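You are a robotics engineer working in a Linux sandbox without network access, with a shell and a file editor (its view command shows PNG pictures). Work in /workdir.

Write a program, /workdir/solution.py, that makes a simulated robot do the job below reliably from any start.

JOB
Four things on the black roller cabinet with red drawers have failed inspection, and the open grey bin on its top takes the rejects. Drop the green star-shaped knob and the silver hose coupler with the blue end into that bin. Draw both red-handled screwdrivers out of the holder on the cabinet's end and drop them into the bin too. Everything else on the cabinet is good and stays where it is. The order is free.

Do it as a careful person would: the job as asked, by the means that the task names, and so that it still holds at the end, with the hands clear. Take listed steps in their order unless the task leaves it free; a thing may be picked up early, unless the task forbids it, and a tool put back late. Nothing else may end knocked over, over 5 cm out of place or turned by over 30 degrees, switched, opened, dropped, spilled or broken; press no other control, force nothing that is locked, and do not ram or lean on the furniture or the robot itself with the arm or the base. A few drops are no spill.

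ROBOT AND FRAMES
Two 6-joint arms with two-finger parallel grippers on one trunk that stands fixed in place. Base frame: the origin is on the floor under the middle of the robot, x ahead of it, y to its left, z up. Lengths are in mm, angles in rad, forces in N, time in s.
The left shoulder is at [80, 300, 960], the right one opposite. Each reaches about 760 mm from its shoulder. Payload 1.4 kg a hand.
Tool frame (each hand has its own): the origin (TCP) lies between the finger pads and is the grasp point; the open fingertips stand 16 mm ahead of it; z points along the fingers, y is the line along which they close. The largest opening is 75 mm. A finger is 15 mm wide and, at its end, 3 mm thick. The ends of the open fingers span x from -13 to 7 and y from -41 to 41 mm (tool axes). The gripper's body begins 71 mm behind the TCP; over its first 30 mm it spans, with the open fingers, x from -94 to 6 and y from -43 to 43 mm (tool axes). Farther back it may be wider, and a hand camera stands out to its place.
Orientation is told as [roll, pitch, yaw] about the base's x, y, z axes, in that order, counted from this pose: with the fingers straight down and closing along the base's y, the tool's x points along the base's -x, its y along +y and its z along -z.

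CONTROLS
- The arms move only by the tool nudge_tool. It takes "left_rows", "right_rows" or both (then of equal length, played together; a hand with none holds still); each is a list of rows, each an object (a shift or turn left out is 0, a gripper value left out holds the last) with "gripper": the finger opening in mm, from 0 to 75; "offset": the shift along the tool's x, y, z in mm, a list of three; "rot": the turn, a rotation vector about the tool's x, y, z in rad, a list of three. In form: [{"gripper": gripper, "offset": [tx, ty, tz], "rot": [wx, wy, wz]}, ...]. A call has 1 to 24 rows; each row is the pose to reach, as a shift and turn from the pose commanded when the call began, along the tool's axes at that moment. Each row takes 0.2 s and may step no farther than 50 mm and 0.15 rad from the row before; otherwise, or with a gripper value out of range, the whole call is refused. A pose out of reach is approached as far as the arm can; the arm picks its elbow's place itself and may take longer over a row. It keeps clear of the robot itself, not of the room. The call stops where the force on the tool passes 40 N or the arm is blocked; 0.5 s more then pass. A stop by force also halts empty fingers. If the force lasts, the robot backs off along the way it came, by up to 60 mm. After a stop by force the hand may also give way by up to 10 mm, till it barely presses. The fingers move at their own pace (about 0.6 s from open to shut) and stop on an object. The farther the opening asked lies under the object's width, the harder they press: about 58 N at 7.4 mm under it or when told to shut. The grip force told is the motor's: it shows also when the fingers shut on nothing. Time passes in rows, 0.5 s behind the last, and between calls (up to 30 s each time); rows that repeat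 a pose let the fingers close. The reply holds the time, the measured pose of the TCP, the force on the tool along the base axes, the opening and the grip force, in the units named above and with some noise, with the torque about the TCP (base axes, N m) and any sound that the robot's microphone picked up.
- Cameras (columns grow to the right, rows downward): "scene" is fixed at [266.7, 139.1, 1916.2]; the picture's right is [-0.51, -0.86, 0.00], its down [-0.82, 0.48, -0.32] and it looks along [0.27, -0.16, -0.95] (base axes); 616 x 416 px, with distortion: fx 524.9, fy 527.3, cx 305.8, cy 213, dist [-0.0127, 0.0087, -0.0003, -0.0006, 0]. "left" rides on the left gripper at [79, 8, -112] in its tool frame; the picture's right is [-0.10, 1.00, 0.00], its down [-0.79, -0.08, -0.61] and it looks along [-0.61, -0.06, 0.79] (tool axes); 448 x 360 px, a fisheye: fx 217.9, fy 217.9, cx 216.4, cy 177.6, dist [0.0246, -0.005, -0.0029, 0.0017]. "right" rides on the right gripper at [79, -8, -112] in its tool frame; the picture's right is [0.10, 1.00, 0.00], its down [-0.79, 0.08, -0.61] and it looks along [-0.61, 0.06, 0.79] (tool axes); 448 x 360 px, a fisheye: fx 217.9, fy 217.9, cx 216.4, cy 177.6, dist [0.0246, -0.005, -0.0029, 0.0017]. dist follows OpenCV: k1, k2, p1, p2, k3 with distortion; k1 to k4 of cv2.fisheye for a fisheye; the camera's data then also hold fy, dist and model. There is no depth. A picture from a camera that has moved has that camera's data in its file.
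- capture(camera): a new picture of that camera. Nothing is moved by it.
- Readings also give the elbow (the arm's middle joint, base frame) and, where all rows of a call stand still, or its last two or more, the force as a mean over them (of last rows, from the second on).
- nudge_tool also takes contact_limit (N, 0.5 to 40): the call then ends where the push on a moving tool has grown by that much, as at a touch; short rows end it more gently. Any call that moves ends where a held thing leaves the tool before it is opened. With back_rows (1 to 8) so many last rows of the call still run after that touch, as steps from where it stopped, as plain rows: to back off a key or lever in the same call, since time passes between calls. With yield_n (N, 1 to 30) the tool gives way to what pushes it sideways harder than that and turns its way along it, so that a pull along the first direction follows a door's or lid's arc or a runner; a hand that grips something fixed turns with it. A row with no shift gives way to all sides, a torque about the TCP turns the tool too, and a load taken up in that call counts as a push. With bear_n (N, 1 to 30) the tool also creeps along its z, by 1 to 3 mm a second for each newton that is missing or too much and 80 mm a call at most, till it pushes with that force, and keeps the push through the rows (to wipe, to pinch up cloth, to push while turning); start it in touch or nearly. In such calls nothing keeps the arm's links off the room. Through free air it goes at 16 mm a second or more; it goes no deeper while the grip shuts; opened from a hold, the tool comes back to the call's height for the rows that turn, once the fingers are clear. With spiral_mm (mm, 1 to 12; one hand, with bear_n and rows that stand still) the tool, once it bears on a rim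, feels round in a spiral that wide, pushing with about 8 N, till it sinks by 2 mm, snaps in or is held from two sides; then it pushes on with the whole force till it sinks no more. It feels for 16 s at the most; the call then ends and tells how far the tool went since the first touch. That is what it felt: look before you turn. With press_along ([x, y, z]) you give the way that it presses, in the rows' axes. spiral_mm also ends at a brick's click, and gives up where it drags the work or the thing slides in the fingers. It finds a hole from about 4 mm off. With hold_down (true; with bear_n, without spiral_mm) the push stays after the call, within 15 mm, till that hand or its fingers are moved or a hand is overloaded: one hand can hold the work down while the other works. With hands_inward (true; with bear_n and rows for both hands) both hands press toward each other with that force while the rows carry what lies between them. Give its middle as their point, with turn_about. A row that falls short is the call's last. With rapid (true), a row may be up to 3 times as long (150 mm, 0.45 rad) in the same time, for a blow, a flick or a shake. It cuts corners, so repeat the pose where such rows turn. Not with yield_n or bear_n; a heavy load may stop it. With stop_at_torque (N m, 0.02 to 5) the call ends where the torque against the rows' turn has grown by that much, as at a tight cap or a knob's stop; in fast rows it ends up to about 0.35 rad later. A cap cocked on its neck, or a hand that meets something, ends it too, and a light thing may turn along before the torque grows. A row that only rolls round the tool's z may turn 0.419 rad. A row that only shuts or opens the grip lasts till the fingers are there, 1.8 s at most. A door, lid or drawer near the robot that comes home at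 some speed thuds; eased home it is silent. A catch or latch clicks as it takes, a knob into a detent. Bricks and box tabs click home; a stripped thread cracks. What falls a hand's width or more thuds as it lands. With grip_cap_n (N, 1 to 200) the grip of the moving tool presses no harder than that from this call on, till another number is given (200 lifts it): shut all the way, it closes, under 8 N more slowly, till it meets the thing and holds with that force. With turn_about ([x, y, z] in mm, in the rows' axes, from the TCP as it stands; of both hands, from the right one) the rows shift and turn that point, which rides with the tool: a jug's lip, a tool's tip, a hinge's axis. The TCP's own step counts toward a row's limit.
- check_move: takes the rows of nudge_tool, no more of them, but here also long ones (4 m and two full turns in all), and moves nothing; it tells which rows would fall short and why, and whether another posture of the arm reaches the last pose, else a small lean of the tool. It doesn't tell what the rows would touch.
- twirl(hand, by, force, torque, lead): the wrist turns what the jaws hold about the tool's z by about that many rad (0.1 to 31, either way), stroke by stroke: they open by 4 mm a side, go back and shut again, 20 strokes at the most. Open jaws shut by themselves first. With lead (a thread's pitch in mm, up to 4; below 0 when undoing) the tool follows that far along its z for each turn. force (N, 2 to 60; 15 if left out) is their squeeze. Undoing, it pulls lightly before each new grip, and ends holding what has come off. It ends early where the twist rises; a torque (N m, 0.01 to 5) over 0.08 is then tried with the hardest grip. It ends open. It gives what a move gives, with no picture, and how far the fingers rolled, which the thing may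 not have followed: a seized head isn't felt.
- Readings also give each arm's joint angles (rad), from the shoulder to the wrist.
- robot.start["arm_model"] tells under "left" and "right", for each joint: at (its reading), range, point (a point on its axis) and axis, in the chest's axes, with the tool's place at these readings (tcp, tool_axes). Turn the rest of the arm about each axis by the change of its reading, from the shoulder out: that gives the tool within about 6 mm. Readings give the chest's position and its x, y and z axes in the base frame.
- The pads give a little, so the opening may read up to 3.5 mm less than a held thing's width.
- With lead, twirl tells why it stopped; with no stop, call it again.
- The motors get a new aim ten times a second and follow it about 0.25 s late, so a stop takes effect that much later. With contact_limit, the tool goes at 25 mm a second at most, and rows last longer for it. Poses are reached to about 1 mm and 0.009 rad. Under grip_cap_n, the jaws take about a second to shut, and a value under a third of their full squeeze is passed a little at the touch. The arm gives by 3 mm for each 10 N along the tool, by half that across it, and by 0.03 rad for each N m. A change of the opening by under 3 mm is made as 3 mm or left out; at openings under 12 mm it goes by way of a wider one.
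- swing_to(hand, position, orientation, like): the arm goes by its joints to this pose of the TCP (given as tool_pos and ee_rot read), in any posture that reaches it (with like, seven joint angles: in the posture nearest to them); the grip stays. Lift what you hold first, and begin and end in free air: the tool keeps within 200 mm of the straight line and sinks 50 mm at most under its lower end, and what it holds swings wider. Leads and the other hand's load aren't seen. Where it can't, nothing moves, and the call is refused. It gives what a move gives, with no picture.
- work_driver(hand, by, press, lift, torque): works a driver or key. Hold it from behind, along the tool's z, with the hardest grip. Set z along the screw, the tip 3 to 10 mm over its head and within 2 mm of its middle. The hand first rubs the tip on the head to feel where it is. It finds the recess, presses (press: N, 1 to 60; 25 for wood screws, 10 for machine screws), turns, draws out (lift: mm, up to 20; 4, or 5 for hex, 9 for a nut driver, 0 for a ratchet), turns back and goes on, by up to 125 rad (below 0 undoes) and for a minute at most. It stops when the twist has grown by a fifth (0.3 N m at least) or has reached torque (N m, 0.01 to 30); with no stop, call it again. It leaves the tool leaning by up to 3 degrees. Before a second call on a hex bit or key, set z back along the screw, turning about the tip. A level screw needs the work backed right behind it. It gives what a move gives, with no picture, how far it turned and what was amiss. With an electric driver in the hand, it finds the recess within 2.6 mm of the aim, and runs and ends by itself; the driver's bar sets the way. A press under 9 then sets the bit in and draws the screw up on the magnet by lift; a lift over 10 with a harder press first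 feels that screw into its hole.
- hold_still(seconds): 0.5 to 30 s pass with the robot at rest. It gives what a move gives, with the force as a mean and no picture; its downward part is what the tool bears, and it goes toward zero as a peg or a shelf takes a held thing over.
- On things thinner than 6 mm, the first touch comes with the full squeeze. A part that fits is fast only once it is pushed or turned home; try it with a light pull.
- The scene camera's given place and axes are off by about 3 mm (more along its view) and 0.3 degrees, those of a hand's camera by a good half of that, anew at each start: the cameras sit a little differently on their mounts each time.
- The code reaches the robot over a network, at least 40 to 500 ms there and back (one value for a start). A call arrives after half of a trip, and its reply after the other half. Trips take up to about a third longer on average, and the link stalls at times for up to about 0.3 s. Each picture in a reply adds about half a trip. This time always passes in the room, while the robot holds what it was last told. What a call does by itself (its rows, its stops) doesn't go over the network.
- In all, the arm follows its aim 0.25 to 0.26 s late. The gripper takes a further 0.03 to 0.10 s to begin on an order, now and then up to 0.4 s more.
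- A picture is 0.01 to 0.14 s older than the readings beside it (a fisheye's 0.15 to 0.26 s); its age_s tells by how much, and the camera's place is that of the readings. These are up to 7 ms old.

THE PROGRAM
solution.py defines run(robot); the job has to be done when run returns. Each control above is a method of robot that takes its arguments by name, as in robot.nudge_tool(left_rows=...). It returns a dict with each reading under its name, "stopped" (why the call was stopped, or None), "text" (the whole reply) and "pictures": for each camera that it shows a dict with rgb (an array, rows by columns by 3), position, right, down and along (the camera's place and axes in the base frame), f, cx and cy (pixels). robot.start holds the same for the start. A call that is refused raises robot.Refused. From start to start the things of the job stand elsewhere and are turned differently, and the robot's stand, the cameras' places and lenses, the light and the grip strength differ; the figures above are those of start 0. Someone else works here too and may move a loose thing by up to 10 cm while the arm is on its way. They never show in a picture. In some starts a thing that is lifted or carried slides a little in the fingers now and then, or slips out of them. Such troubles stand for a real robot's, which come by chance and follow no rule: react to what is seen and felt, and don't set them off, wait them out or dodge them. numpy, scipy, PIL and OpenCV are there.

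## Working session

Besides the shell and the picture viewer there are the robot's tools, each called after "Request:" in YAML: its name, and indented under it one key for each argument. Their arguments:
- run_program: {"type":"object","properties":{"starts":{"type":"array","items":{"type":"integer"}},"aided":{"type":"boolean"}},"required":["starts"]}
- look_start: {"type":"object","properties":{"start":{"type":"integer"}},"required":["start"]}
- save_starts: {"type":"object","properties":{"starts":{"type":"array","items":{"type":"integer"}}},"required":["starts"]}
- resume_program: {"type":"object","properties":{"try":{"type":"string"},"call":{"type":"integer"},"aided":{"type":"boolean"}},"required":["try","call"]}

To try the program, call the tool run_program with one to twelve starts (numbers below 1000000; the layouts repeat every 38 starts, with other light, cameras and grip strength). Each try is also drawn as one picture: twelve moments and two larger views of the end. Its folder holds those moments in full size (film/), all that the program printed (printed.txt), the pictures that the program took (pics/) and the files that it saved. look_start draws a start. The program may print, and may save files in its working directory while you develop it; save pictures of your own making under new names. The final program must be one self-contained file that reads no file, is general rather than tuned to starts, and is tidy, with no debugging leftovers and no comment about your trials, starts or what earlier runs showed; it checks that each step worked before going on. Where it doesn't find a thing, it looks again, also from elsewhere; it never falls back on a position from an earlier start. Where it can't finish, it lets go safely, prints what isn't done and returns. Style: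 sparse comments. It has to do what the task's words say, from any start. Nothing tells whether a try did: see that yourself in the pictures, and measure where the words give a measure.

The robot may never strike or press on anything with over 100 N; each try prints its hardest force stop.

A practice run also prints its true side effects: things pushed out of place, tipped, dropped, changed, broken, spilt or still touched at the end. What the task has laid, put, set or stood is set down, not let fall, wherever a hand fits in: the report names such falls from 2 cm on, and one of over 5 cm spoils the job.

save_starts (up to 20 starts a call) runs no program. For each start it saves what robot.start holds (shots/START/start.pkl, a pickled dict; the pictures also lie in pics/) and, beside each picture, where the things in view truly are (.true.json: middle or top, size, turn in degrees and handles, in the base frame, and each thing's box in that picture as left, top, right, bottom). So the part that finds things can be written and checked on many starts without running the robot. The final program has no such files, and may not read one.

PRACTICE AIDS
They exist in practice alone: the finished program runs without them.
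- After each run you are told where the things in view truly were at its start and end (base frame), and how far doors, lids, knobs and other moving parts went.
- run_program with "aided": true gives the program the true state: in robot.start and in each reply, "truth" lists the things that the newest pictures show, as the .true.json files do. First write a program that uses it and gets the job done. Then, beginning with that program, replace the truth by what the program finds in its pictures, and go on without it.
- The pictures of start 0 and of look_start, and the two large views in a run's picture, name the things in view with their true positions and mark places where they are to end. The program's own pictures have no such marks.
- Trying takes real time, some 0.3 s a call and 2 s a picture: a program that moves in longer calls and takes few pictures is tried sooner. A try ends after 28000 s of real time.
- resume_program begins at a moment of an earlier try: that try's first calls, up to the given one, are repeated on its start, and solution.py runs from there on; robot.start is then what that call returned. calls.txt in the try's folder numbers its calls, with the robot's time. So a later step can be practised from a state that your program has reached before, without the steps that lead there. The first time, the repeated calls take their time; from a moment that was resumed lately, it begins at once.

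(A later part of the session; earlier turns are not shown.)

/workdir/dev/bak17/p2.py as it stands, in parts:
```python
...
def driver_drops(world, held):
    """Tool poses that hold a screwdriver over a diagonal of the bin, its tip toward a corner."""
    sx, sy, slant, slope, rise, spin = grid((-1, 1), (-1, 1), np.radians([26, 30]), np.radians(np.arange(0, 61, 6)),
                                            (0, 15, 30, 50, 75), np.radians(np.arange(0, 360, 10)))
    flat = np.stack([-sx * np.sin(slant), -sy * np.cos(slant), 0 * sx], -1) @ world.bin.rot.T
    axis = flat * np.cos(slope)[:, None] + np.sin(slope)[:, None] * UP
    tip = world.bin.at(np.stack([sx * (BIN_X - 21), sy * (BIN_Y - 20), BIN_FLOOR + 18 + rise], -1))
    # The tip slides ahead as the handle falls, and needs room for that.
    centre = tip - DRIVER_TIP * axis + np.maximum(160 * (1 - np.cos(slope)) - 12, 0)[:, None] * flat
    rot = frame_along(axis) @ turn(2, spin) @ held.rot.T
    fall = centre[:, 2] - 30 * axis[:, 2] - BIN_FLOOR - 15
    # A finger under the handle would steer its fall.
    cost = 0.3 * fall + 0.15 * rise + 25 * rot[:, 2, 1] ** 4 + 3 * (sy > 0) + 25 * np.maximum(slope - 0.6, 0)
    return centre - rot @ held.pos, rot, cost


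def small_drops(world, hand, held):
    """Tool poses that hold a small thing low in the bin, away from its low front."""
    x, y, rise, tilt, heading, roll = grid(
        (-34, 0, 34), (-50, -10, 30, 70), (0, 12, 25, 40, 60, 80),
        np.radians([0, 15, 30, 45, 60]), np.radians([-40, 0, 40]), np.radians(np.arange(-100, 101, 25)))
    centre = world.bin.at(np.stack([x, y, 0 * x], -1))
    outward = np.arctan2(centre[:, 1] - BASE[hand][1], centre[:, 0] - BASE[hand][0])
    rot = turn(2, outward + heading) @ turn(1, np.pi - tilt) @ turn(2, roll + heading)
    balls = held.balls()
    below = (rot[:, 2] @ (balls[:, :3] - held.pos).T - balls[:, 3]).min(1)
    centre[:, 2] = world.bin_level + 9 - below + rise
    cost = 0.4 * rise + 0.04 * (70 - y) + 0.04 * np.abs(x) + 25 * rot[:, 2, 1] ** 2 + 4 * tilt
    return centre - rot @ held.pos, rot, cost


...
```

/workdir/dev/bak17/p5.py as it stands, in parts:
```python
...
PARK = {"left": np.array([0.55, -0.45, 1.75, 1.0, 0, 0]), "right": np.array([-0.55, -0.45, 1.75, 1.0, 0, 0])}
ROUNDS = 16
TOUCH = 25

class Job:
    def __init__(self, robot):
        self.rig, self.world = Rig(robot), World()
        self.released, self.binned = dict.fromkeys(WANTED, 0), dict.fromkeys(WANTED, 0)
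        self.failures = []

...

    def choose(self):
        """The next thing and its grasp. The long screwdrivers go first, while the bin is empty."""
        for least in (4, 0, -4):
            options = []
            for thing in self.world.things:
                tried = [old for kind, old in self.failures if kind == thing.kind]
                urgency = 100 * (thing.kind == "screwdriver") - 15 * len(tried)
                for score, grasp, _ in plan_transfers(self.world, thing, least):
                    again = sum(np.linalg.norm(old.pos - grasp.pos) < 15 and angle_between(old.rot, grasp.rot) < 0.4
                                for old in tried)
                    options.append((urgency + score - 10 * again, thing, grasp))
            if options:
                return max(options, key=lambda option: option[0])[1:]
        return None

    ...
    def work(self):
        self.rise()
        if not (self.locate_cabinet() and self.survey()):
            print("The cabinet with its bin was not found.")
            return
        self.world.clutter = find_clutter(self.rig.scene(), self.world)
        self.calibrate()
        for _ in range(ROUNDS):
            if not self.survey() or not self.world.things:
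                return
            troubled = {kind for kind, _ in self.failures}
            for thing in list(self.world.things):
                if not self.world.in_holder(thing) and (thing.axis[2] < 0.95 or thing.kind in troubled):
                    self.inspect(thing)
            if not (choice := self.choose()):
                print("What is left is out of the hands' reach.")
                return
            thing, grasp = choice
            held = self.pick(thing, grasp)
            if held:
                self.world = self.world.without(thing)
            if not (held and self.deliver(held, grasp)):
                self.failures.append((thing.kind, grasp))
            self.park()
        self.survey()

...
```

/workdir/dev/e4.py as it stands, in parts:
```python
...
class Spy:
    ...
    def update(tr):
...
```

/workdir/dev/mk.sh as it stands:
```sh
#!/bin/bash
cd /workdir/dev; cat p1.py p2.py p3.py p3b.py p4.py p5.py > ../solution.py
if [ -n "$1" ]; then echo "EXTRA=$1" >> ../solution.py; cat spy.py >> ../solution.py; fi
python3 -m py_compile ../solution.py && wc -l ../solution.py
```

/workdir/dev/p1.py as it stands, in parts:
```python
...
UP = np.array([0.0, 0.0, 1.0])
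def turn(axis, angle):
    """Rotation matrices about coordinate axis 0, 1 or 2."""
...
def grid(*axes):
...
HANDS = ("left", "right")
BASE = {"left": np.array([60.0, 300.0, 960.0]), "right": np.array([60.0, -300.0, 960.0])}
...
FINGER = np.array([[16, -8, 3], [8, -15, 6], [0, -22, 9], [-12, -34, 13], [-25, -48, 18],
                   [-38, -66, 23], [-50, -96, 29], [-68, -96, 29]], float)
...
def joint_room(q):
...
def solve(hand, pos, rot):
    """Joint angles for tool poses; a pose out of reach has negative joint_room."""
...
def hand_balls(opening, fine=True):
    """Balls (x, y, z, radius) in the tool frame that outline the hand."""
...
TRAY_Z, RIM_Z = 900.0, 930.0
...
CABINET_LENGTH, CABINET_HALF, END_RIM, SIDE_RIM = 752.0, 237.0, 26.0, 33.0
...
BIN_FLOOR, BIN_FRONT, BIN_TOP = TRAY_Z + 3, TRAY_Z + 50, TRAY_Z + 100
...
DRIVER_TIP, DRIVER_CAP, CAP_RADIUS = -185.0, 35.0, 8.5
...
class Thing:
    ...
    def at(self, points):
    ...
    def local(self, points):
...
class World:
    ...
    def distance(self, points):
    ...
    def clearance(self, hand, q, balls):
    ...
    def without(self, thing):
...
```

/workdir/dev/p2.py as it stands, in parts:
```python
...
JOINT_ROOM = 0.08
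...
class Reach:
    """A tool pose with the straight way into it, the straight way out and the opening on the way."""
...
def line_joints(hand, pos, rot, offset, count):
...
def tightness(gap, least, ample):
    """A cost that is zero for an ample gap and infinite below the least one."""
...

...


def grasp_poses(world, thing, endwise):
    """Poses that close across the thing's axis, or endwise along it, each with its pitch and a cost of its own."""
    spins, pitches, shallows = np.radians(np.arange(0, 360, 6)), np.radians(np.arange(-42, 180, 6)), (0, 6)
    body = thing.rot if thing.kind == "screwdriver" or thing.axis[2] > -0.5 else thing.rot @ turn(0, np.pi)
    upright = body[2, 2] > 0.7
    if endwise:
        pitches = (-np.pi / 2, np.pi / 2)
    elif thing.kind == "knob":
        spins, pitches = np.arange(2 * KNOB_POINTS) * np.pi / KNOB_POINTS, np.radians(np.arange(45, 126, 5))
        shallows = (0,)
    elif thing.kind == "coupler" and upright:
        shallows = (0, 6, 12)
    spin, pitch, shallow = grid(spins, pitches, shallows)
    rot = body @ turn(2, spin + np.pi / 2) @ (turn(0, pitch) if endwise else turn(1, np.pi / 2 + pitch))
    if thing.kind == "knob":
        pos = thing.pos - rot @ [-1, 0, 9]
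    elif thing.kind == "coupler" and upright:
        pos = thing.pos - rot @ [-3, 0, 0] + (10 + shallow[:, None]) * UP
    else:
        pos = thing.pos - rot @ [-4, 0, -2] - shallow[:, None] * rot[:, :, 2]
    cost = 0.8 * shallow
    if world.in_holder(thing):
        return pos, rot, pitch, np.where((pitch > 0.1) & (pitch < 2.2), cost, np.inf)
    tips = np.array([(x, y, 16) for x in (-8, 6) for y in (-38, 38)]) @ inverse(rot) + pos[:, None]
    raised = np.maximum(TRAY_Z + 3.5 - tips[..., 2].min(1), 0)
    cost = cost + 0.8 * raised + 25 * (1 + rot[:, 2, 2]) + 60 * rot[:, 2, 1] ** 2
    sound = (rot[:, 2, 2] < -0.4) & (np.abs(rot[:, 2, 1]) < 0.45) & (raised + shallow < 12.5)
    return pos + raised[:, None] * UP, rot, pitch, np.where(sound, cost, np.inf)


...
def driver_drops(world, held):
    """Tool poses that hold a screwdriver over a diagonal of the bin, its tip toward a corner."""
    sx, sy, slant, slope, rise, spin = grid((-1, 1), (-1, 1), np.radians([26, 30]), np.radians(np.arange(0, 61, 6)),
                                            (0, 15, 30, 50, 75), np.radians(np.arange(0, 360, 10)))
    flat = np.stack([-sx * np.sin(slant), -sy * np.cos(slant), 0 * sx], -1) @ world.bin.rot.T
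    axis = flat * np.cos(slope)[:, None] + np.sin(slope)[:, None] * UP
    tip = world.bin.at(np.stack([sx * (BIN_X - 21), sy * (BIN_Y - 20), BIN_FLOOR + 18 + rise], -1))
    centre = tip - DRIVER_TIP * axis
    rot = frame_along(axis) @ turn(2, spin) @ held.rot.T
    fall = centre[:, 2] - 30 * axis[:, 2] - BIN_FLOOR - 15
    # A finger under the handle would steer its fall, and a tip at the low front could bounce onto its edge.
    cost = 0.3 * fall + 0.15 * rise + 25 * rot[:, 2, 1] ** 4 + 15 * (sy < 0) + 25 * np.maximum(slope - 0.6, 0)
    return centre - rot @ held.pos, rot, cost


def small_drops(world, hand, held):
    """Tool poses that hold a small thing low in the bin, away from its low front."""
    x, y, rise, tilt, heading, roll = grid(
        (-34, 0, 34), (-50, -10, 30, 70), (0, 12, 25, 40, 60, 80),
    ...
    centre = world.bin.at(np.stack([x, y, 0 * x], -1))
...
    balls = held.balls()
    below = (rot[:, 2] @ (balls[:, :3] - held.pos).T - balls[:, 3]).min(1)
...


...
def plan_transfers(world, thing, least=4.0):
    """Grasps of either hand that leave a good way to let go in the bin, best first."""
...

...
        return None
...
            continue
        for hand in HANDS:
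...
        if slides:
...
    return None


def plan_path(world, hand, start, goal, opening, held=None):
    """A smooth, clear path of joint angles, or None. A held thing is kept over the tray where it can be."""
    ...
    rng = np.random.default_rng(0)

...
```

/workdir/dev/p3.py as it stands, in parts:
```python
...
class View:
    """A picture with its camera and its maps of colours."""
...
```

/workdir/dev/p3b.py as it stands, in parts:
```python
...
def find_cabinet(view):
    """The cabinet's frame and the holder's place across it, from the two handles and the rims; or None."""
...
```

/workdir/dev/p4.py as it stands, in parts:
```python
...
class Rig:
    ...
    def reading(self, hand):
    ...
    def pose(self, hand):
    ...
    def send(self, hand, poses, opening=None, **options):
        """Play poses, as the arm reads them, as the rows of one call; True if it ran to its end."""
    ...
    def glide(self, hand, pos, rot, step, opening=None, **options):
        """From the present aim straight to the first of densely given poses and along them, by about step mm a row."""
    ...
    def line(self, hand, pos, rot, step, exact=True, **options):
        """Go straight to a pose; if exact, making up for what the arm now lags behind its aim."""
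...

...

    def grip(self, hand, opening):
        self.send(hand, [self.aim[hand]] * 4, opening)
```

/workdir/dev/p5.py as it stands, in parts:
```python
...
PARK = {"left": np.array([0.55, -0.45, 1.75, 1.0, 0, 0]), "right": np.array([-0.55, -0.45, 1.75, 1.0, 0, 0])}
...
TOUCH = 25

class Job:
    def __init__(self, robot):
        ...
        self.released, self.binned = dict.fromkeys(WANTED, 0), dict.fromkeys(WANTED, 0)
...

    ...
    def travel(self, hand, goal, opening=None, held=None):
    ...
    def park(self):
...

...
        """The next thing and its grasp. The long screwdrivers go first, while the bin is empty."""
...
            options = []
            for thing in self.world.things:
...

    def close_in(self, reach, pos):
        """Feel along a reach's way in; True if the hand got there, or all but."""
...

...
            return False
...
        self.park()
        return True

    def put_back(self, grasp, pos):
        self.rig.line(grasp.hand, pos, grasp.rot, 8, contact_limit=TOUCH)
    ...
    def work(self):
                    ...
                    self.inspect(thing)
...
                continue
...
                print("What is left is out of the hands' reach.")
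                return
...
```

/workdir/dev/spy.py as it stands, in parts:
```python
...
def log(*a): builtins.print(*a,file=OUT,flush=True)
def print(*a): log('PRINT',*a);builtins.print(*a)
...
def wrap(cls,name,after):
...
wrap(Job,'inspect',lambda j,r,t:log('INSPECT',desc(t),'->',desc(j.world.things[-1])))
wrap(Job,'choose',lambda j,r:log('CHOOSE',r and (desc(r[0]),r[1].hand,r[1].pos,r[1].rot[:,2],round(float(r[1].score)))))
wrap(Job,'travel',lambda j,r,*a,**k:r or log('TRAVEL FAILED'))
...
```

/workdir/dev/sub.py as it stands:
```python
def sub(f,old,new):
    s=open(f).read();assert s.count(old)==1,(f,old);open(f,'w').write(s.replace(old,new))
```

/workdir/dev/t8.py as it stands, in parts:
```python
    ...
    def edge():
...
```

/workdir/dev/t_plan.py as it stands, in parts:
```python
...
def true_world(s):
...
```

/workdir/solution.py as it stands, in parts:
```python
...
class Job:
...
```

```bash
cd /workdir/dev && cp bak17/p1.py p1.py && cp bak17/p2.py p2.py && python3 - <<'E'
from sub import sub
sub('p2.py','''    # The tip slides ahead as the handle falls, and needs room for that.
    centre = tip - DRIVER_TIP * axis + np.maximum(160 * (1 - np.cos(slope)) - 12, 0)[:, None] * flat
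''','''    centre = tip - DRIVER_TIP * axis
''')
sub('p2.py','''    # A finger under the handle would steer its fall.
    cost = 0.3 * fall + 0.15 * rise + 25 * rot[:, 2, 1] ** 4 + 3 * (sy > 0) + 25 * np.maximum(slope - 0.6, 0)
''','''    # A finger under the handle would steer its fall, and a tip at the low front could bounce onto its edge.
    cost = 0.3 * fall + 0.15 * rise + 25 * rot[:, 2, 1] ** 4 + 15 * (sy < 0) + 25 * np.maximum(slope - 0.6, 0)
''')
sub('p2.py','''def grasp_poses(world''','''def downward(hand, place, tilt, heading, roll):
    """Tool axes that point down at a place, tilted outward from the arm's base."""
    outward = np.arctan2(place[..., 1] - BASE[hand][1], place[..., 0] - BASE[hand][0])
    return turn(2, outward + heading) @ turn(1, np.pi - tilt) @ turn(2, roll + heading)


def grasp_poses(world''')
sub('p2.py','''    outward = np.arctan2(centre[:, 1] - BASE[hand][1], centre[:, 0] - BASE[hand][0])
    rot = turn(2, outward + heading) @ turn(1, np.pi - tilt) @ turn(2, roll + heading)
''','''    rot = downward(hand, centre, tilt, heading, roll)
''')
sub('p2.py','''def plan_path(world''','''def plan_slide(world, thing):
    """A way to put the shut fingertips on a low thing and slide it to where a grasp fits, or None."""
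    rest, balls = replace(world.without(thing), floor_slack=50), thing.balls()
    top = np.r_[thing.pos[:2], np.max(balls[:, 2] + balls[:, 3])]
    if top[2] > TRAY_Z + 45:
        return None
    bearing, length = grid(np.radians(np.arange(0, 360, 15)), (35, 60))
    ways = length[:, None] * turn(2, bearing)[:, :, 0]
    swept = balls[:, :3] + np.linspace(0, 1, 5)[:, None, None] * ways[:, None, None]
    gaps = (rest.distance(swept) - balls[:, 3]).min(-1)
    order = np.argsort(0.2 * length - gaps.mean(1))
    tilt, heading, roll = (np.radians(a) for a in grid(range(0, 46, 9), (-40, 0, 40), range(-90, 91, 30)))
    for way in ways[order[gaps.min(1)[order] >= min(gaps[0, 0], 4)]]:
        goal, slides = replace(thing, pos=thing.pos + way), []
        if not plan_transfers(replace(world, things=rest.things + [goal]), goal):
            continue
        for hand in HANDS:
            rot = downward(hand, top, tilt, heading, roll)
            pos = top - rot @ [0, 0, FINGER[0, 0] + 8]
            q = np.concatenate([line_joints(hand, pos, rot, offset, 4) for offset in (50 * UP, way, way + 50 * UP)], 1)
            gap = rest.clearance(hand, q, hand_balls(0)).min(1)
            cost = 10 * tilt + 8 * tightness(joint_room(q).min(1), JOINT_ROOM, 0.25) + 25 * tightness(gap, 8, 22)
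            if np.isfinite(cost[i := np.argmin(cost)]):
                slides.append(Reach(hand, pos[i], rot[i], 50 * UP, way, 0, -cost[i]))
        if slides:
            return max(slides, key=lambda slide: slide.score)
    return None


def plan_path(world''')
sub('p4.py','''    def grip(self, hand, opening):''','''    def wipe(self, hand, shift, force):
        """Press the fingertips on what lies just ahead of them, then slide them sideways."""
        pos, rot = self.aim[hand]
        self.send(hand, [(pos + share * shift, rot) for share in np.linspace(-0.5, 1, 24).clip(0)], bear_n=force)
        self.aim[hand] = self.reading(hand)

    def grip(self, hand, opening):''')
sub('p5.py','''    def choose(self):
        """The next thing and its grasp. The long screwdrivers go first, while the bin is empty."""
        for least in (4, 0, -4):
''','''    def choose(self, *clearances):
        """The next thing and its grasp. The long screwdrivers go first, while the bin is empty."""
        for least in clearances:
''')
sub('p5.py','''    def put_back(self''','''    def make_room(self):
        """Slide a thing that no grasp fits into the open; False if there is no way to try."""
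        rig = self.rig
        slide = next(filter(None, (plan_slide(self.world, thing) for thing in self.world.things)), None)
        if not slide or self.slides == SLIDES:
            return False
        self.slides += 1
        if self.travel(slide.hand, solve(slide.hand, slide.pos + slide.entry, slide.rot), slide.opening):
            if self.close_in(slide, slide.pos):
                rig.wipe(slide.hand, slide.exit, 8)
            rig.line(slide.hand, rig.pose(slide.hand)[0] + slide.entry, slide.rot, 10)
        self.park()
        return True

    def put_back(self''')
sub('p5.py','''            if not (choice := self.choose()):
                print(''','''            choice = self.choose(4, 0)
            if not choice and self.make_room():
                continue
            if not (choice := choice or self.choose(-4)):
                print(''')
sub('p5.py','ROUNDS = 16\n','ROUNDS, SLIDES = 16, 3\n')
sub('p5.py','self.failures = []','self.failures, self.slides = [], 0')
E
cat > t_c3.py <<'E'
import sys,numpy as np
exec(open('t_plan.py').read().split("if __name__")[0])
np.set_printoptions(precision=2,suppress=True)
def show(tag,w,t):
    w.things=[t];t0=time.time();sl=plan_slide(w,t)
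    print(tag,t.pos[:2].round(),sl and (sl.hand,round(sl.score),sl.rot[:,2],(sl.exit@w.cabinet.rot).round()[:2]),f'{time.time()-t0:.1f}s',flush=True)
for s in range(38):
    w=true_world(s);k=w.things[2];L=w.cabinet.local(k.pos);w.bin_level=BIN_FLOOR+60
    c=np.array([END_RIM+28+3,-(CABINET_HALF-SIDE_RIM-31),910])
    if np.linalg.norm(c[:2]-L[:2])<112: show(s,w,Thing('knob',w.cabinet.at(c),turn(2,s)))
for xy in ([651,156],[620,115],[656,133]):
    w=true_world(8);w.bin_level=BIN_FLOOR+60;show('far',w,Thing('knob',np.r_[xy,910.],np.eye(3)))
E
python3 t_c3.py
```

```text
2 [324. -67.] ('right', -2, array([ 0.12,  0.1 , -0.99]), array([42., 42.])) 0.2s
4 [ 376. -268.] ('right', -2, array([ 0.11,  0.11, -0.99]), array([42., 42.])) 0.1s
5 [359. -31.] ('right', -3, array([ 0.23,  0.21, -0.95]), array([42., 42.])) 0.1s
7 [288. -31.] ('right', -2, array([ 0.1 ,  0.12, -0.99]), array([42., 42.])) 0.2s
10 [288. -31.] ('right', -2, array([ 0.1 ,  0.12, -0.99]), array([42., 42.])) 0.2s
13 [ 288. -102.] ('right', -2, array([ 0.16,  0.  , -0.99]), array([42., 42.])) 0.2s
14 [ 376. -268.] ('right', -2, array([ 0.11,  0.11, -0.99]), array([42., 42.])) 0.1s
15 [394.   4.] ('left', -5, array([ 0.31, -0.01, -0.95]), array([42., 42.])) 0.1s
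18 [359. -31.] ('right', -3, array([ 0.23,  0.21, -0.95]), array([42., 42.])) 0.1s
19 [ 359. -102.] ('right', -2, array([ 0.13,  0.09, -0.99]), array([42., 42.])) 0.1s
25 [288.  39.] ('left', -2, array([ 0.1 , -0.12, -0.99]), array([42., 42.])) 0.2s
30 [359. -31.] ('right', -2, array([ 0.12,  0.1 , -0.99]), array([25., 25.])) 0.1s
31 [359. -31.] ('right', -3, array([ 0.23,  0.21, -0.95]), array([42., 42.])) 0.1s
32 [394.   4.] ('left', -4, array([ 0.31, -0.01, -0.95]), array([25., 25.])) 0.1s
34 [288. -31.] ('right', -2, array([ 0.1 ,  0.12, -0.99]), array([42., 42.])) 0.2s
36 [324. -67.] ('right', -2, array([ 0.12,  0.1 , -0.99]), array([42., 42.])) 0.2s
37 [324.   4.] ('right', -3, array([ 0.2 ,  0.23, -0.95]), array([42., 42.])) 0.2s
far [651. 156.] ('left', -6, array([ 0.57, -0.14, -0.81]), array([-25., -25.])) 0.1s
far [620. 115.] ('left', -6, array([ 0.56, -0.18, -0.81]), array([-34.,   9.])) 0.1s
far [656. 133.] ('left', -8, array([ 0.68, -0.19, -0.71]), array([-52.,  30.])) 0.1s
```

```bash
cd /workdir/runs && grep -E "LOOK|CHOOSE|RELEASE|CLOSE_IN|shot scene| n[0-9]+ .* g[3-6][0-9]\.|SURVEY" 018_start8/trace.txt | head -62 | cut -c1-170 | sed 's/  */ /g'
```

```text
 #5 shot scene co[375 4 932]t0 bi[637 -52 950]t0 kn[582 119 910]t0 sc[530 245 910]t90 sc[554 270 910]t90
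 #6 shot scene co[375 4 932]t0 bi[637 -52 950]t0 kn[582 119 910]t0 sc[530 245 910]t90 sc[554 270 910]t90
SURVEY True dict_values([0, 0, 0]) sc[538. 244.6 985. ] sc[562.8 269.2 985. ] co[382.2 5.1 932. ] kn[592.5 119.4 910. ] bi[646.3 -52.9 0. ]
 #7 shot scene co[375 4 932]t0 bi[637 -52 950]t0 kn[582 119 910]t0 sc[530 245 910]t90 sc[554 270 910]t90
LOOK pa2(0.87) co11(0.39) kn2(0.87) bi3(0.85) n 2 [-0. 1.1 1.4 1.3 -1.6 1.4] [ 2.5 -0.9 -0.5]
LOOK pa0(0.77) co12(0.00) kn1(0.89) bi3(0.91) n 5 [ 0.5 1. 1.3 1.7 -1.5 1.9] [ 8.1 -2.3 -0.4]
LOOK pa4(0.76) co5(0.63) kn3(0.89) bi1(0.90) n 6 [ 0.8 0.5 0.8 3. -0.5 1.9] [11. -2.9 0. ]
LOOK pa0(0.84) co0(0.79) kn1(0.84) bi2(0.84) n 4 [ 0.1 -0.3 -0.6 -1.3 0.6 -0.9] [0.1 0.8 0.1]
LOOK pa2(0.80) co0(0.87) kn1(0.87) bi10(0.78) n 7 [ 0.5 -0.1 -0.4 -1.8 1.3 -1. ] [-1.6 1.4 -0.2]
LOOK pa4(0.80) co3(0.71) kn1(0.88) bi3(0.79) n 10 [-0.1 -0.3 0. -1.7 0.6 -1.5] [-0.9 4. 0.2]
 #26 shot scene co[375 4 932]t0 bi[637 -52 950]t0 kn[582 119 910]t0 sc[530 245 910]t90 sc[554 270 910]t90
SURVEY True dict_values([0, 0, 0]) sc[537.9 244.7 985. ] sc[562.8 269.3 985. ] co[382.1 5.2 932. ] kn[592.6 119.6 910. ] bi[646.4 -52.5 0. ]
CHOOSE ('sc[537.9 244.7 985. ]', 'left', array([533.7, 241.2, 983.5]), array([ 0.7, 0.5, -0.5]), -11)
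LOOK pa3(0.83) co0(0.00) kn0(0.91) bi0(0.00) n 8 [ 0.1 0.9 -0. 4. -0.9 0.7] [16. -2.1 0.3]
CLOSE_IN True [532.2 243.1 983.5] [-0.2 0.2 -1.5] -11
 #33 82.7 l n4 [528.1, 238.2, 995.8] F[-8.2, 3.6, -0.2] op31.3 g58.8 
 #34 85.9 l n12 [528.1, 235.6, 1147.2] F[-5.1, 3.6, -7.2] op30.6 g55.0 
 #35 86.8 l n1 [528.1, 236.5, 1148.1] F[-2.5, 2.2, -3.7] op30.6 g54.8 
 #36 92.3 l n23 [588.5, 66.1, 1173.7] F[-7.4, 0.8, -4.5] op30.6 g55.7 
 #37 shot scene co[375 4 932]t0 bi[637 -52 950]t0 kn[582 119 910]t0 sc[ 590 22 1102]t64 sc[554 270 910]t90
 #38 97.2 l n12 [612.1, 3.8, 1107.8] F[-7.3, 1.8, -1.8] op30.6 g55.2 
 #39 100.6 l n13 [626.2, -34.1, 1075.2] F[-8.4, 2.8, -2.7] op30.6 g54.9 
CLOSE_IN True [ 646.8 -35.5 1054.8] [-0.5 1.1 -0.2] -43
RELEASE True sc[ 649.9 -38.4 1058.5]ax[0.2 0.6 0.7]
 #43 shot scene co[375 4 932]t0 bi[634 -51 950]t0 kn[582 119 910]t0 sc[616 -42 916]t90 sc[554 270 910]t90
SURVEY True dict_values([1, 0, 0]) sc[560.9 267.6 985. ] co[382.1 5.1 932. ] kn[592.5 119.4 910. ] bi[643.2 -51.5 0. ]
CHOOSE ('sc[560.9 267.6 985. ]', 'left', array([560.7, 267.5, 980.5]), array([ 0.7, 0.5, -0.5]), 0)
LOOK se3(0.86) co0(0.00) kn0(0.87) bi0(0.00) n 10 [ 0. 1. -0.2 4.3 -1. 0.5] [17.5 -2.2 0.2]
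CLOSE_IN True [559.3 269.8 980.5] [-1.3 0.4 -0.9] 0
 #49 123.8 l n4 [553.1, 266.4, 996.5] F[-4.9, 0.2, 0.3] op32.0 g59.0 
 #50 126.9 l n12 [550.7, 266.1, 1145.9] F[-5.6, 2.3, -5.8] op32.0 g59.3 
 #51 127.8 l n1 [551.7, 265.7, 1150.8] F[-4.0, 1.9, -6.5] op32.0 g59.1 
 #52 132.9 l n20 [581.3, 58.5, 1178.4] F[-7.4, 1.8, -3.4] op32.0 g58.9 
 #53 shot scene co[375 4 932]t0 bi[634 -51 950]t0 kn[582 119 910]t0 sc[616 -42 916]t90 sc[ 587 19 1106]t72
 #54 137.9 l n12 [605.2, -3.9, 1105.8] F[-9.2, 1.8, -2.0] op32.0 g59.1 
 #55 141.1 l n12 [623.1, -39.7, 1078.8] F[-13.6, 5.6, -2.6] op32.0 g58.1 
CLOSE_IN True [ 645.4 -40. 1055. ] [-1.2 -0.7 0.9] -43
RELEASE True sc[ 646.3 -37.3 1058.5]ax[0.2 0.6 0.7]
 #59 shot scene co[375 4 932]t0 bi[632 -49 950]t0 kn[582 119 910]t0 sc[600 -18 916]t90 sc[651 -68 916]t177
SURVEY True dict_values([2, 0, 0]) co[382.1 5.1 932. ] kn[592.4 119.3 910. ] bi[641.6 -50.7 0. ]
CHOOSE ('kn[592.4 119.3 910. ]', 'left', array([587.1, 122. , 920. ]), array([ 0.5, -0.3, -0.8]), -7)
LOOK co0(0.00) kn3(0.88) bi4(0.81) n 11 [ 0.3 1.1 -0.5 4.6 -0.5 0.7] [19.2 -2.2 0.2]
CLOSE_IN True [585.9 119.7 920. ] [-1.4 -0.1 0.2] -7
 #65 164.3 l n4 [578.2, 111.5, 934.7] F[-5.4, 2.7, 0.0] op52.4 g59.0 
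 #66 166.4 l n7 [565.8, 118.7, 989.1] F[0.0, -0.1, -4.1] op52.4 g59.6 
 #67 168.2 l n5 [566.1, 119.7, 1012.1] F[11.1, -5.0, 2.1] op52.4 g59.1 
 #68 170.9 l n9 [562.2, -46.0, 1091.5] F[-7.5, 6.4, -3.5] op52.4 g59.5 
 #69 shot scene co[375 4 932]t0 bi[632 -49 950]t0 kn[ 577 -41 1058]t24 sc[600 -18 916]t90 sc[651 -68 916]t177
 #70 174.6 l n8 [586.9, -67.8, 1045.8] F[6.4, -3.1, 2.8] op52.4 g59.3 
 #71 177.1 l n9 [596.2, -75.2, 1018.6] F[-3.4, 2.3, -0.1] op52.4 g59.3 
CLOSE_IN True [612.2 -66.4 993.4] [-1.8 -0.7 0.9] -19
RELEASE True kn[620.2 -71.7 986.8]ax[-0.4 0.2 0.9]
 #75 shot scene co[375 4 932]t0 bi[632 -49 950]t0 kn[618 -66 914]t0 sc[600 -18 916]t90 sc[651 -68 916]t177
SURVEY True dict_values([2, 0, 1]) co[382.1 5.2 932. ] bi[641.4 -49.3 0. ]
CHOOSE ('co[382.1 5.2 932. ]', 'right', array([384.4, 4.5, 955.8]), array([ 0.6, -0.2, -0.8]), -26)
LOOK co1(0.88) bi0(0.00) n 11 [-0.1 -0.3 0. -1.8 0.6 -1.5] [-1.4 4.1 0.2]
CLOSE_IN True [384.2 3.8 955.8] [1.3 0.4 0.5] -26
 #82 204.3 r n4 [381.9, -5.1, 950.9] F[0.9, 1.4, 1.6] op34.7 g58.7 
 #83 206.8 r n7 [368.8, -2.2, 1009.5] F[0.1, 0.4, 0.6] op0.0 g42.9 STOP stopped in row 7 (right hand): the held thing left the tool; the commanded pose is now the measur
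 #84 211.2 r n18 [346.1, -254.5, 1086.9] F[1.8, 1.2, 2.0] op0.0 g42.9 
 #85 215.6 r n18 [292.8, -441.3, 1119.8] F[0.7, 1.9, 1.4] op0.0 g42.6 
 #86 shot scene co[425 35 917]t88 bi[632 -49 950]t0 kn[618 -66 914]t0 sc[600 -18 916]t90 sc[651 -68 916]t177
```

```bash
cd /workdir/dev && ./mk.sh 0
```

```text
1495 ../solution.py
```

Request:
run_program:
  starts: [1177]
  aided: true

```text
start 1177: the program ran to its end; ended at 61 s after 25 calls; force stops 0; side effects: none; picture: runs/019_start1177/film.png
truly, at the start (base frame, mm): quick coupler middle [387.0, -38.0, 932.0], turned -27.0 degrees; order bin middle [565.0, 28.0, 950.0], turned 146.0 degrees; star knob middle [383.0, 65.0, 910.0], turned 158.0 degrees; screwdriver middle [459.0, 245.0, 910.0], turned 153.0 degrees; screwdriver middle [484.0, 270.0, 910.0], turned 153.0 degrees; impact socket middle [445.0, -71.0, 813.0], turned 45.0 degrees; impact socket middle [410.0, -35.0, 813.0], turned 45.0 degrees; impact socket middle [375.0, 0.0, 813.0], turned 45.0 degrees; top cabinet drawer middle [603.0, -168.0, 810.0], slid to 0.0 (shut 0.0, open 360.0); bearing flange middle [636.0, -233.0, 930.0], turned 45.0 degrees; fifth cabinet drawer middle [604.0, -167.0, 730.0], slid to 0.0 (shut 0.0, open 360.0); fourth cabinet drawer middle [604.0, -167.0, 650.0], slid to 0.0 (shut 0.0, open 360.0); shop rag middle [687.0, -156.0, 912.0], its own corners [[771.0, -184.0, 901.0], [715.0, -100.0, 901.0], [604.0, -185.0, 936.0], [693.0, -108.0, 906.0]], 44% lying open; push rod middle [719.0, -296.0, 904.0], turned 60.0 degrees
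truly, at the end (base frame, mm): quick coupler middle [387.0, -38.0, 932.0], turned -27.0 degrees; order bin middle [565.0, 28.0, 950.0], turned 146.0 degrees; star knob middle [383.0, 65.0, 910.0], turned 158.0 degrees; screwdriver middle [459.0, 245.0, 910.0], turned 153.0 degrees; screwdriver middle [484.0, 270.0, 910.0], turned 153.0 degrees
truly, parts that move: top cabinet drawer slides from 0 (shut) to 360 (open) mm: 0 at the start, 0 to 0 on the way, 0 at the end; fifth cabinet drawer slides from 0 (shut) to 360 (open) mm: 0 at the start, 0 to 0 on the way, 0 at the end; fourth cabinet drawer slides from 0 (shut) to 360 (open) mm: 0 at the start, 0 to 0 on the way, 0 at the end
CRASH, see trace
```

```bash
cd /workdir/dev && tail -8 ../runs/019_start1177/trace.txt | cut -c1-200
```

```text
    ~~~~~~~~^^
  File "solution.py", line 1398, in work
    choice = self.choose(4, 0)
  File "solution.py", line 1455, in g
    r=f(self,*a,**k);after(self,r,*a,**k);return r
                     ~~~~~^^^^^^^^^^^^^^^
TypeError: <lambda>() takes 2 positional arguments but 4 were given
```

```bash
cd /workdir/dev && python3 - <<'E'
from sub import sub
sub('spy.py',"wrap(Job,'choose',lambda j,r:","wrap(Job,'make_room',lambda j,r:log('SLIDE',r))\nwrap(Job,'choose',lambda j,r,*a:")
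E
./mk.sh 0
```

```text
1496 ../solution.py
```

Request:
run_program:
  starts: [1177]
  aided: true

```text
start 1177: the program ran to its end; ended at 232 s after 98 calls; force stops 0; side effects: none; picture: runs/020_start1177/film.png
truly, at the start (base frame, mm): quick coupler middle [387.0, -38.0, 932.0], turned -27.0 degrees; order bin middle [565.0, 28.0, 950.0], turned 146.0 degrees; star knob middle [383.0, 65.0, 910.0], turned 158.0 degrees; screwdriver middle [459.0, 245.0, 910.0], turned 153.0 degrees; screwdriver middle [484.0, 270.0, 910.0], turned 153.0 degrees; impact socket middle [445.0, -71.0, 813.0], turned 45.0 degrees; impact socket middle [410.0, -35.0, 813.0], turned 45.0 degrees; impact socket middle [375.0, 0.0, 813.0], turned 45.0 degrees; top cabinet drawer middle [603.0, -168.0, 810.0], slid to 0.0 (shut 0.0, open 360.0); bearing flange middle [636.0, -233.0, 930.0], turned 45.0 degrees; fifth cabinet drawer middle [604.0, -167.0, 730.0], slid to 0.0 (shut 0.0, open 360.0); fourth cabinet drawer middle [604.0, -167.0, 650.0], slid to 0.0 (shut 0.0, open 360.0); shop rag middle [687.0, -156.0, 912.0], its own corners [[771.0, -184.0, 901.0], [715.0, -100.0, 901.0], [604.0, -185.0, 936.0], [693.0, -108.0, 906.0]], 44% lying open; push rod middle [719.0, -296.0, 904.0], turned 60.0 degrees
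truly, at the end (base frame, mm): quick coupler middle [507.0, -21.0, 921.0], turned -32.0 degrees; order bin middle [565.0, 27.0, 950.0], turned 146.0 degrees; star knob middle [580.0, 10.0, 925.0], turned 32.0 degrees; screwdriver middle [607.0, -2.0, 916.0], turned -115.0 degrees; screwdriver middle [523.0, 54.0, 916.0], turned -120.0 degrees
truly, parts that move: top cabinet drawer slides from 0 (shut) to 360 (open) mm: 0 at the start, 0 to 0 on the way, 0 at the end; fifth cabinet drawer slides from 0 (shut) to 360 (open) mm: 0 at the start, 0 to 0 on the way, 0 at the end; fourth cabinet drawer slides from 0 (shut) to 360 (open) mm: 0 at the start, 0 to 0 on the way, 0 at the end; wrench socket turns from 0 (shut) to 360 (open) degrees: -0 at the start, -0 to -0 on the way, -0 at the end; wrench trigger slides from 0 (shut) to 6 (open) mm: -0 at the start, -0 to -0 on the way, -0 at the end; wrench direction slider slides from 0 (shut) to 16 (open) mm: 0 at the start, 0 to 0 on the way, 0 at the end
The coupler is not where it was.
In the bin: 2 screwdriver.
In the bin: 1 coupler.
In the bin: 1 knob.
```

```bash
cd /workdir/dev && python3 - <<'E' > harness.py
import cv2,numpy as np,json
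exec(open('p1.py').read()+open('p2.py').read()+open('p3.py').read()+open('p3b.py').read())
d='/workdir/runs/017_start1177/pics/007_scene'
j=json.load(open(d+'.json'));j['rgb']=cv2.imread(d+'.png')[:,:,::-1]
c,h=find_cabinet(View(j))
print(f'''
def _loc(j):
    j.world.cabinet=Thing("cabinet",np.array({c.pos.tolist()}),np.array({c.rot.tolist()}));j.world.holder_y={float(h)}
    j.released.update(screwdriver=2,coupler=1);return True
Job.locate_cabinet=_loc;Job.rise=lambda j:None
''')
E
./mk.sh 0 && cat harness.py >> ../solution.py
```

```text
1496 ../solution.py
```

Request:
resume_program:
  try: "017_start1177"
  call: 85
  aided: true

```text
start 1177: the program ran to its end; ended at 327 s after 48 calls; force stops 0; side effects: none; picture: runs/021_start1177/film.png
truly, at the start (base frame, mm): quick coupler middle [387.0, -38.0, 932.0], turned -27.0 degrees; order bin middle [565.0, 28.0, 950.0], turned 146.0 degrees; star knob middle [383.0, 65.0, 910.0], turned 158.0 degrees; screwdriver middle [459.0, 245.0, 910.0], turned 153.0 degrees; screwdriver middle [484.0, 270.0, 910.0], turned 153.0 degrees; impact socket middle [445.0, -71.0, 813.0], turned 45.0 degrees; impact socket middle [410.0, -35.0, 813.0], turned 45.0 degrees; impact socket middle [375.0, 0.0, 813.0], turned 45.0 degrees; top cabinet drawer middle [603.0, -168.0, 810.0], slid to 0.0 (shut 0.0, open 360.0); bearing flange middle [636.0, -233.0, 930.0], turned 45.0 degrees; fifth cabinet drawer middle [604.0, -167.0, 730.0], slid to 0.0 (shut 0.0, open 360.0); fourth cabinet drawer middle [604.0, -167.0, 650.0], slid to 0.0 (shut 0.0, open 360.0); shop rag middle [687.0, -156.0, 912.0], its own corners [[771.0, -184.0, 901.0], [715.0, -100.0, 901.0], [604.0, -185.0, 936.0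], [693.0, -108.0, 906.0]], 44% lying open; push rod middle [719.0, -296.0, 904.0], turned 60.0 degrees
truly, at the end (base frame, mm): quick coupler middle [536.0, 26.0, 921.0], turned -55.0 degrees; order bin middle [564.0, 25.0, 950.0], turned 146.0 degrees; star knob middle [513.0, -2.0, 929.0], turned 135.0 degrees; screwdriver middle [591.0, 8.0, 916.0], turned 47.0 degrees; screwdriver middle [577.0, 22.0, 931.0], turned -95.0 degrees
truly, parts that move: top cabinet drawer slides from 0 (shut) to 360 (open) mm: 0 at the start, 0 to 0 on the way, 0 at the end; fifth cabinet drawer slides from 0 (shut) to 360 (open) mm: 0 at the start, 0 to 0 on the way, 0 at the end; fourth cabinet drawer slides from 0 (shut) to 360 (open) mm: 0 at the start, 0 to 0 on the way, 0 at the end; wrench socket turns from 0 (shut) to 360 (open) degrees: -0 at the start, -0 to -0 on the way, -0 at the end; wrench trigger slides from 0 (shut) to 6 (open) mm: -0 at the start, -0 to -0 on the way, -0 at the end; wrench direction slider slides from 0 (shut) to 16 (open) mm: 0 at the start, 0 to 0 on the way, 0 at the end
In the bin: 2 screwdriver.
In the bin: 1 coupler.
In the bin: 1 knob.
```

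```bash
cd /workdir/runs && grep -A26 "CHOOSE None" 021_start1177/trace.txt | cut -c1-330 | sed 's/  */ /g'
```

```text
CHOOSE None
 #22 262.0 l n16 [331.6, 268.7, 1096.8] F[-1.1, 1.7, -2.9] op0.0 g41.7 
 #23 266.3 l n16 [325.5, 22.1, 995.4] F[-2.2, 2.9, -0.6] op0.0 g41.0 
 #24 268.7 l n6 [325.9, 13.8, 961.3] F[-0.1, 0.1, 1.8] op0.0 g41.8 
 #25 270.7 l n6 [324.6, 14.8, 939.9] F[-0.7, 0.2, 1.6] op0.0 g41.4 
CLOSE_IN True [322.5 11.9 943.8] [ 0.4 -0.6 -2. ] -3
 #26 276.3 l n24 [390.1, -16.6, 932.2] F[-6.2, 3.4, 9.1] op0.0 g41.1 
 #27 278.7 l n8 [385.9, -6.1, 948.3] F[-4.4, 3.4, -2.0] op0.0 g41.4 
 #28 283.2 l n17 [371.1, 255.2, 1080.1] F[5.5, -0.6, 4.7] op0.0 g41.7 
 #29 287.4 l n17 [301.3, 434.1, 1134.8] F[1.5, 1.0, 2.0] op0.0 g41.3 
SLIDE True
 #30 shot scene co[534 25 921]t88 bi[564 25 950]t0 kn[387 -7 910]t0 sc[591 8 916]t45 sc[576 22 931]t134
 #31 289.9 l n5 [300.9, 436.4, 1136.4] F[0.7, -0.2, 3.3] op0.0 g42.0 
SURVEY True dict_values([2, 1, 0]) kn[382.4 -6.9 910. ] bi[561.5 25.4 0. ]
CHOOSE ('kn[382.4 -6.9 910. ]', 'left', array([377. , -6.5, 920.4]), array([ 0.5, -0. , -0.9]), -7)
 #32 294.5 l n18 [367.6, 10.7, 950.3] F[-3.7, 3.9, -0.9] op75.0 g0.0 
 #33 shot left
LOOK kn1(0.92) bi1(0.98) n 6 [-0.7 0. -0.2 -0.6 -0.7 3.1] [-4.3 0.9 -0.4]
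 #34 297.5 l n8 [371.4, -6.4, 969.3] F[0.4, 0.2, -2.3] op75.0 g0.1 
 #35 299.6 l n5 [379.0, -9.3, 948.0] F[4.6, -6.5, 1.7] op75.0 g0.0 
 #36 302.0 l n8 [381.2, -5.5, 926.7] F[-1.3, 1.1, 1.9] op75.0 g0.1 
 #37 303.1 l n2 [380.5, -2.9, 917.2] F[-2.0, 1.4, -0.2] op75.0 g0.0 
CLOSE_IN True [377.1 -5.8 920.4] [-0.8 0.9 -1.9] -7
 #38 304.9 l n4 [380.4, -3.3, 917.2] F[-2.6, 2.0, 0.1] op52.4 g54.0 
 #39 307.1 l n7 [367.7, 1.0, 981.0] F[0.5, 0.8, -2.7] op52.4 g53.8 
 #40 308.3 l n2 [368.5, -1.5, 993.9] F[3.1, -4.7, 1.7] op52.4 g53.9 
 #41 311.3 l n10 [515.9, 18.8, 1057.6] F[-7.3, 3.6, -3.0] op52.4 g54.3 
```

```bash
cd /workdir/dev && python3 - <<'E'
from sub import sub
sub('p4.py','''        """Press the fingertips on what lies just ahead of them, then slide them sideways."""
        pos, rot = self.aim[hand]
        self.send(hand, [(pos + share * shift, rot) for share in np.linspace(-0.5, 1, 24).clip(0)], bear_n=force)
        self.aim[hand] = self.reading(hand)
''','''        """Press the fingertips on what lies just below them, slide them sideways and lift them off."""
        pos, rot = self.aim[hand]
        poses = [(pos + share * shift, rot) for share in np.linspace(-0.7, 1, 24).clip(0)]
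        self.send(hand, poses, bear_n=force, press_along=(-UP @ rot).tolist())
        pos, rot = self.aim[hand]
        self.glide(hand, (pos + 90 * UP)[None], rot[None], 10)
        # Pressing has moved the arm's aim by an unknown depth; in free air the arm stands at its aim.
        self.aim[hand] = self.reading(hand)
''')
sub('p5.py','''                rig.wipe(slide.hand, slide.exit, 8)
            rig.line(slide.hand, rig.pose(slide.hand)[0] + slide.entry, slide.rot, 10)
''','''                rig.wipe(slide.hand, slide.exit, 8)
            else:
                rig.line(slide.hand, slide.pos + slide.entry, slide.rot, 10, exact=False)
''')
E
./mk.sh 0 && cat >> ../solution.py <<'E'
_choose=Job.choose
Job.choose=lambda j,*a: None if j.slides==0 and a!=(-4,) else _choose(j,*a)
E
```

```text
1501 ../solution.py
```

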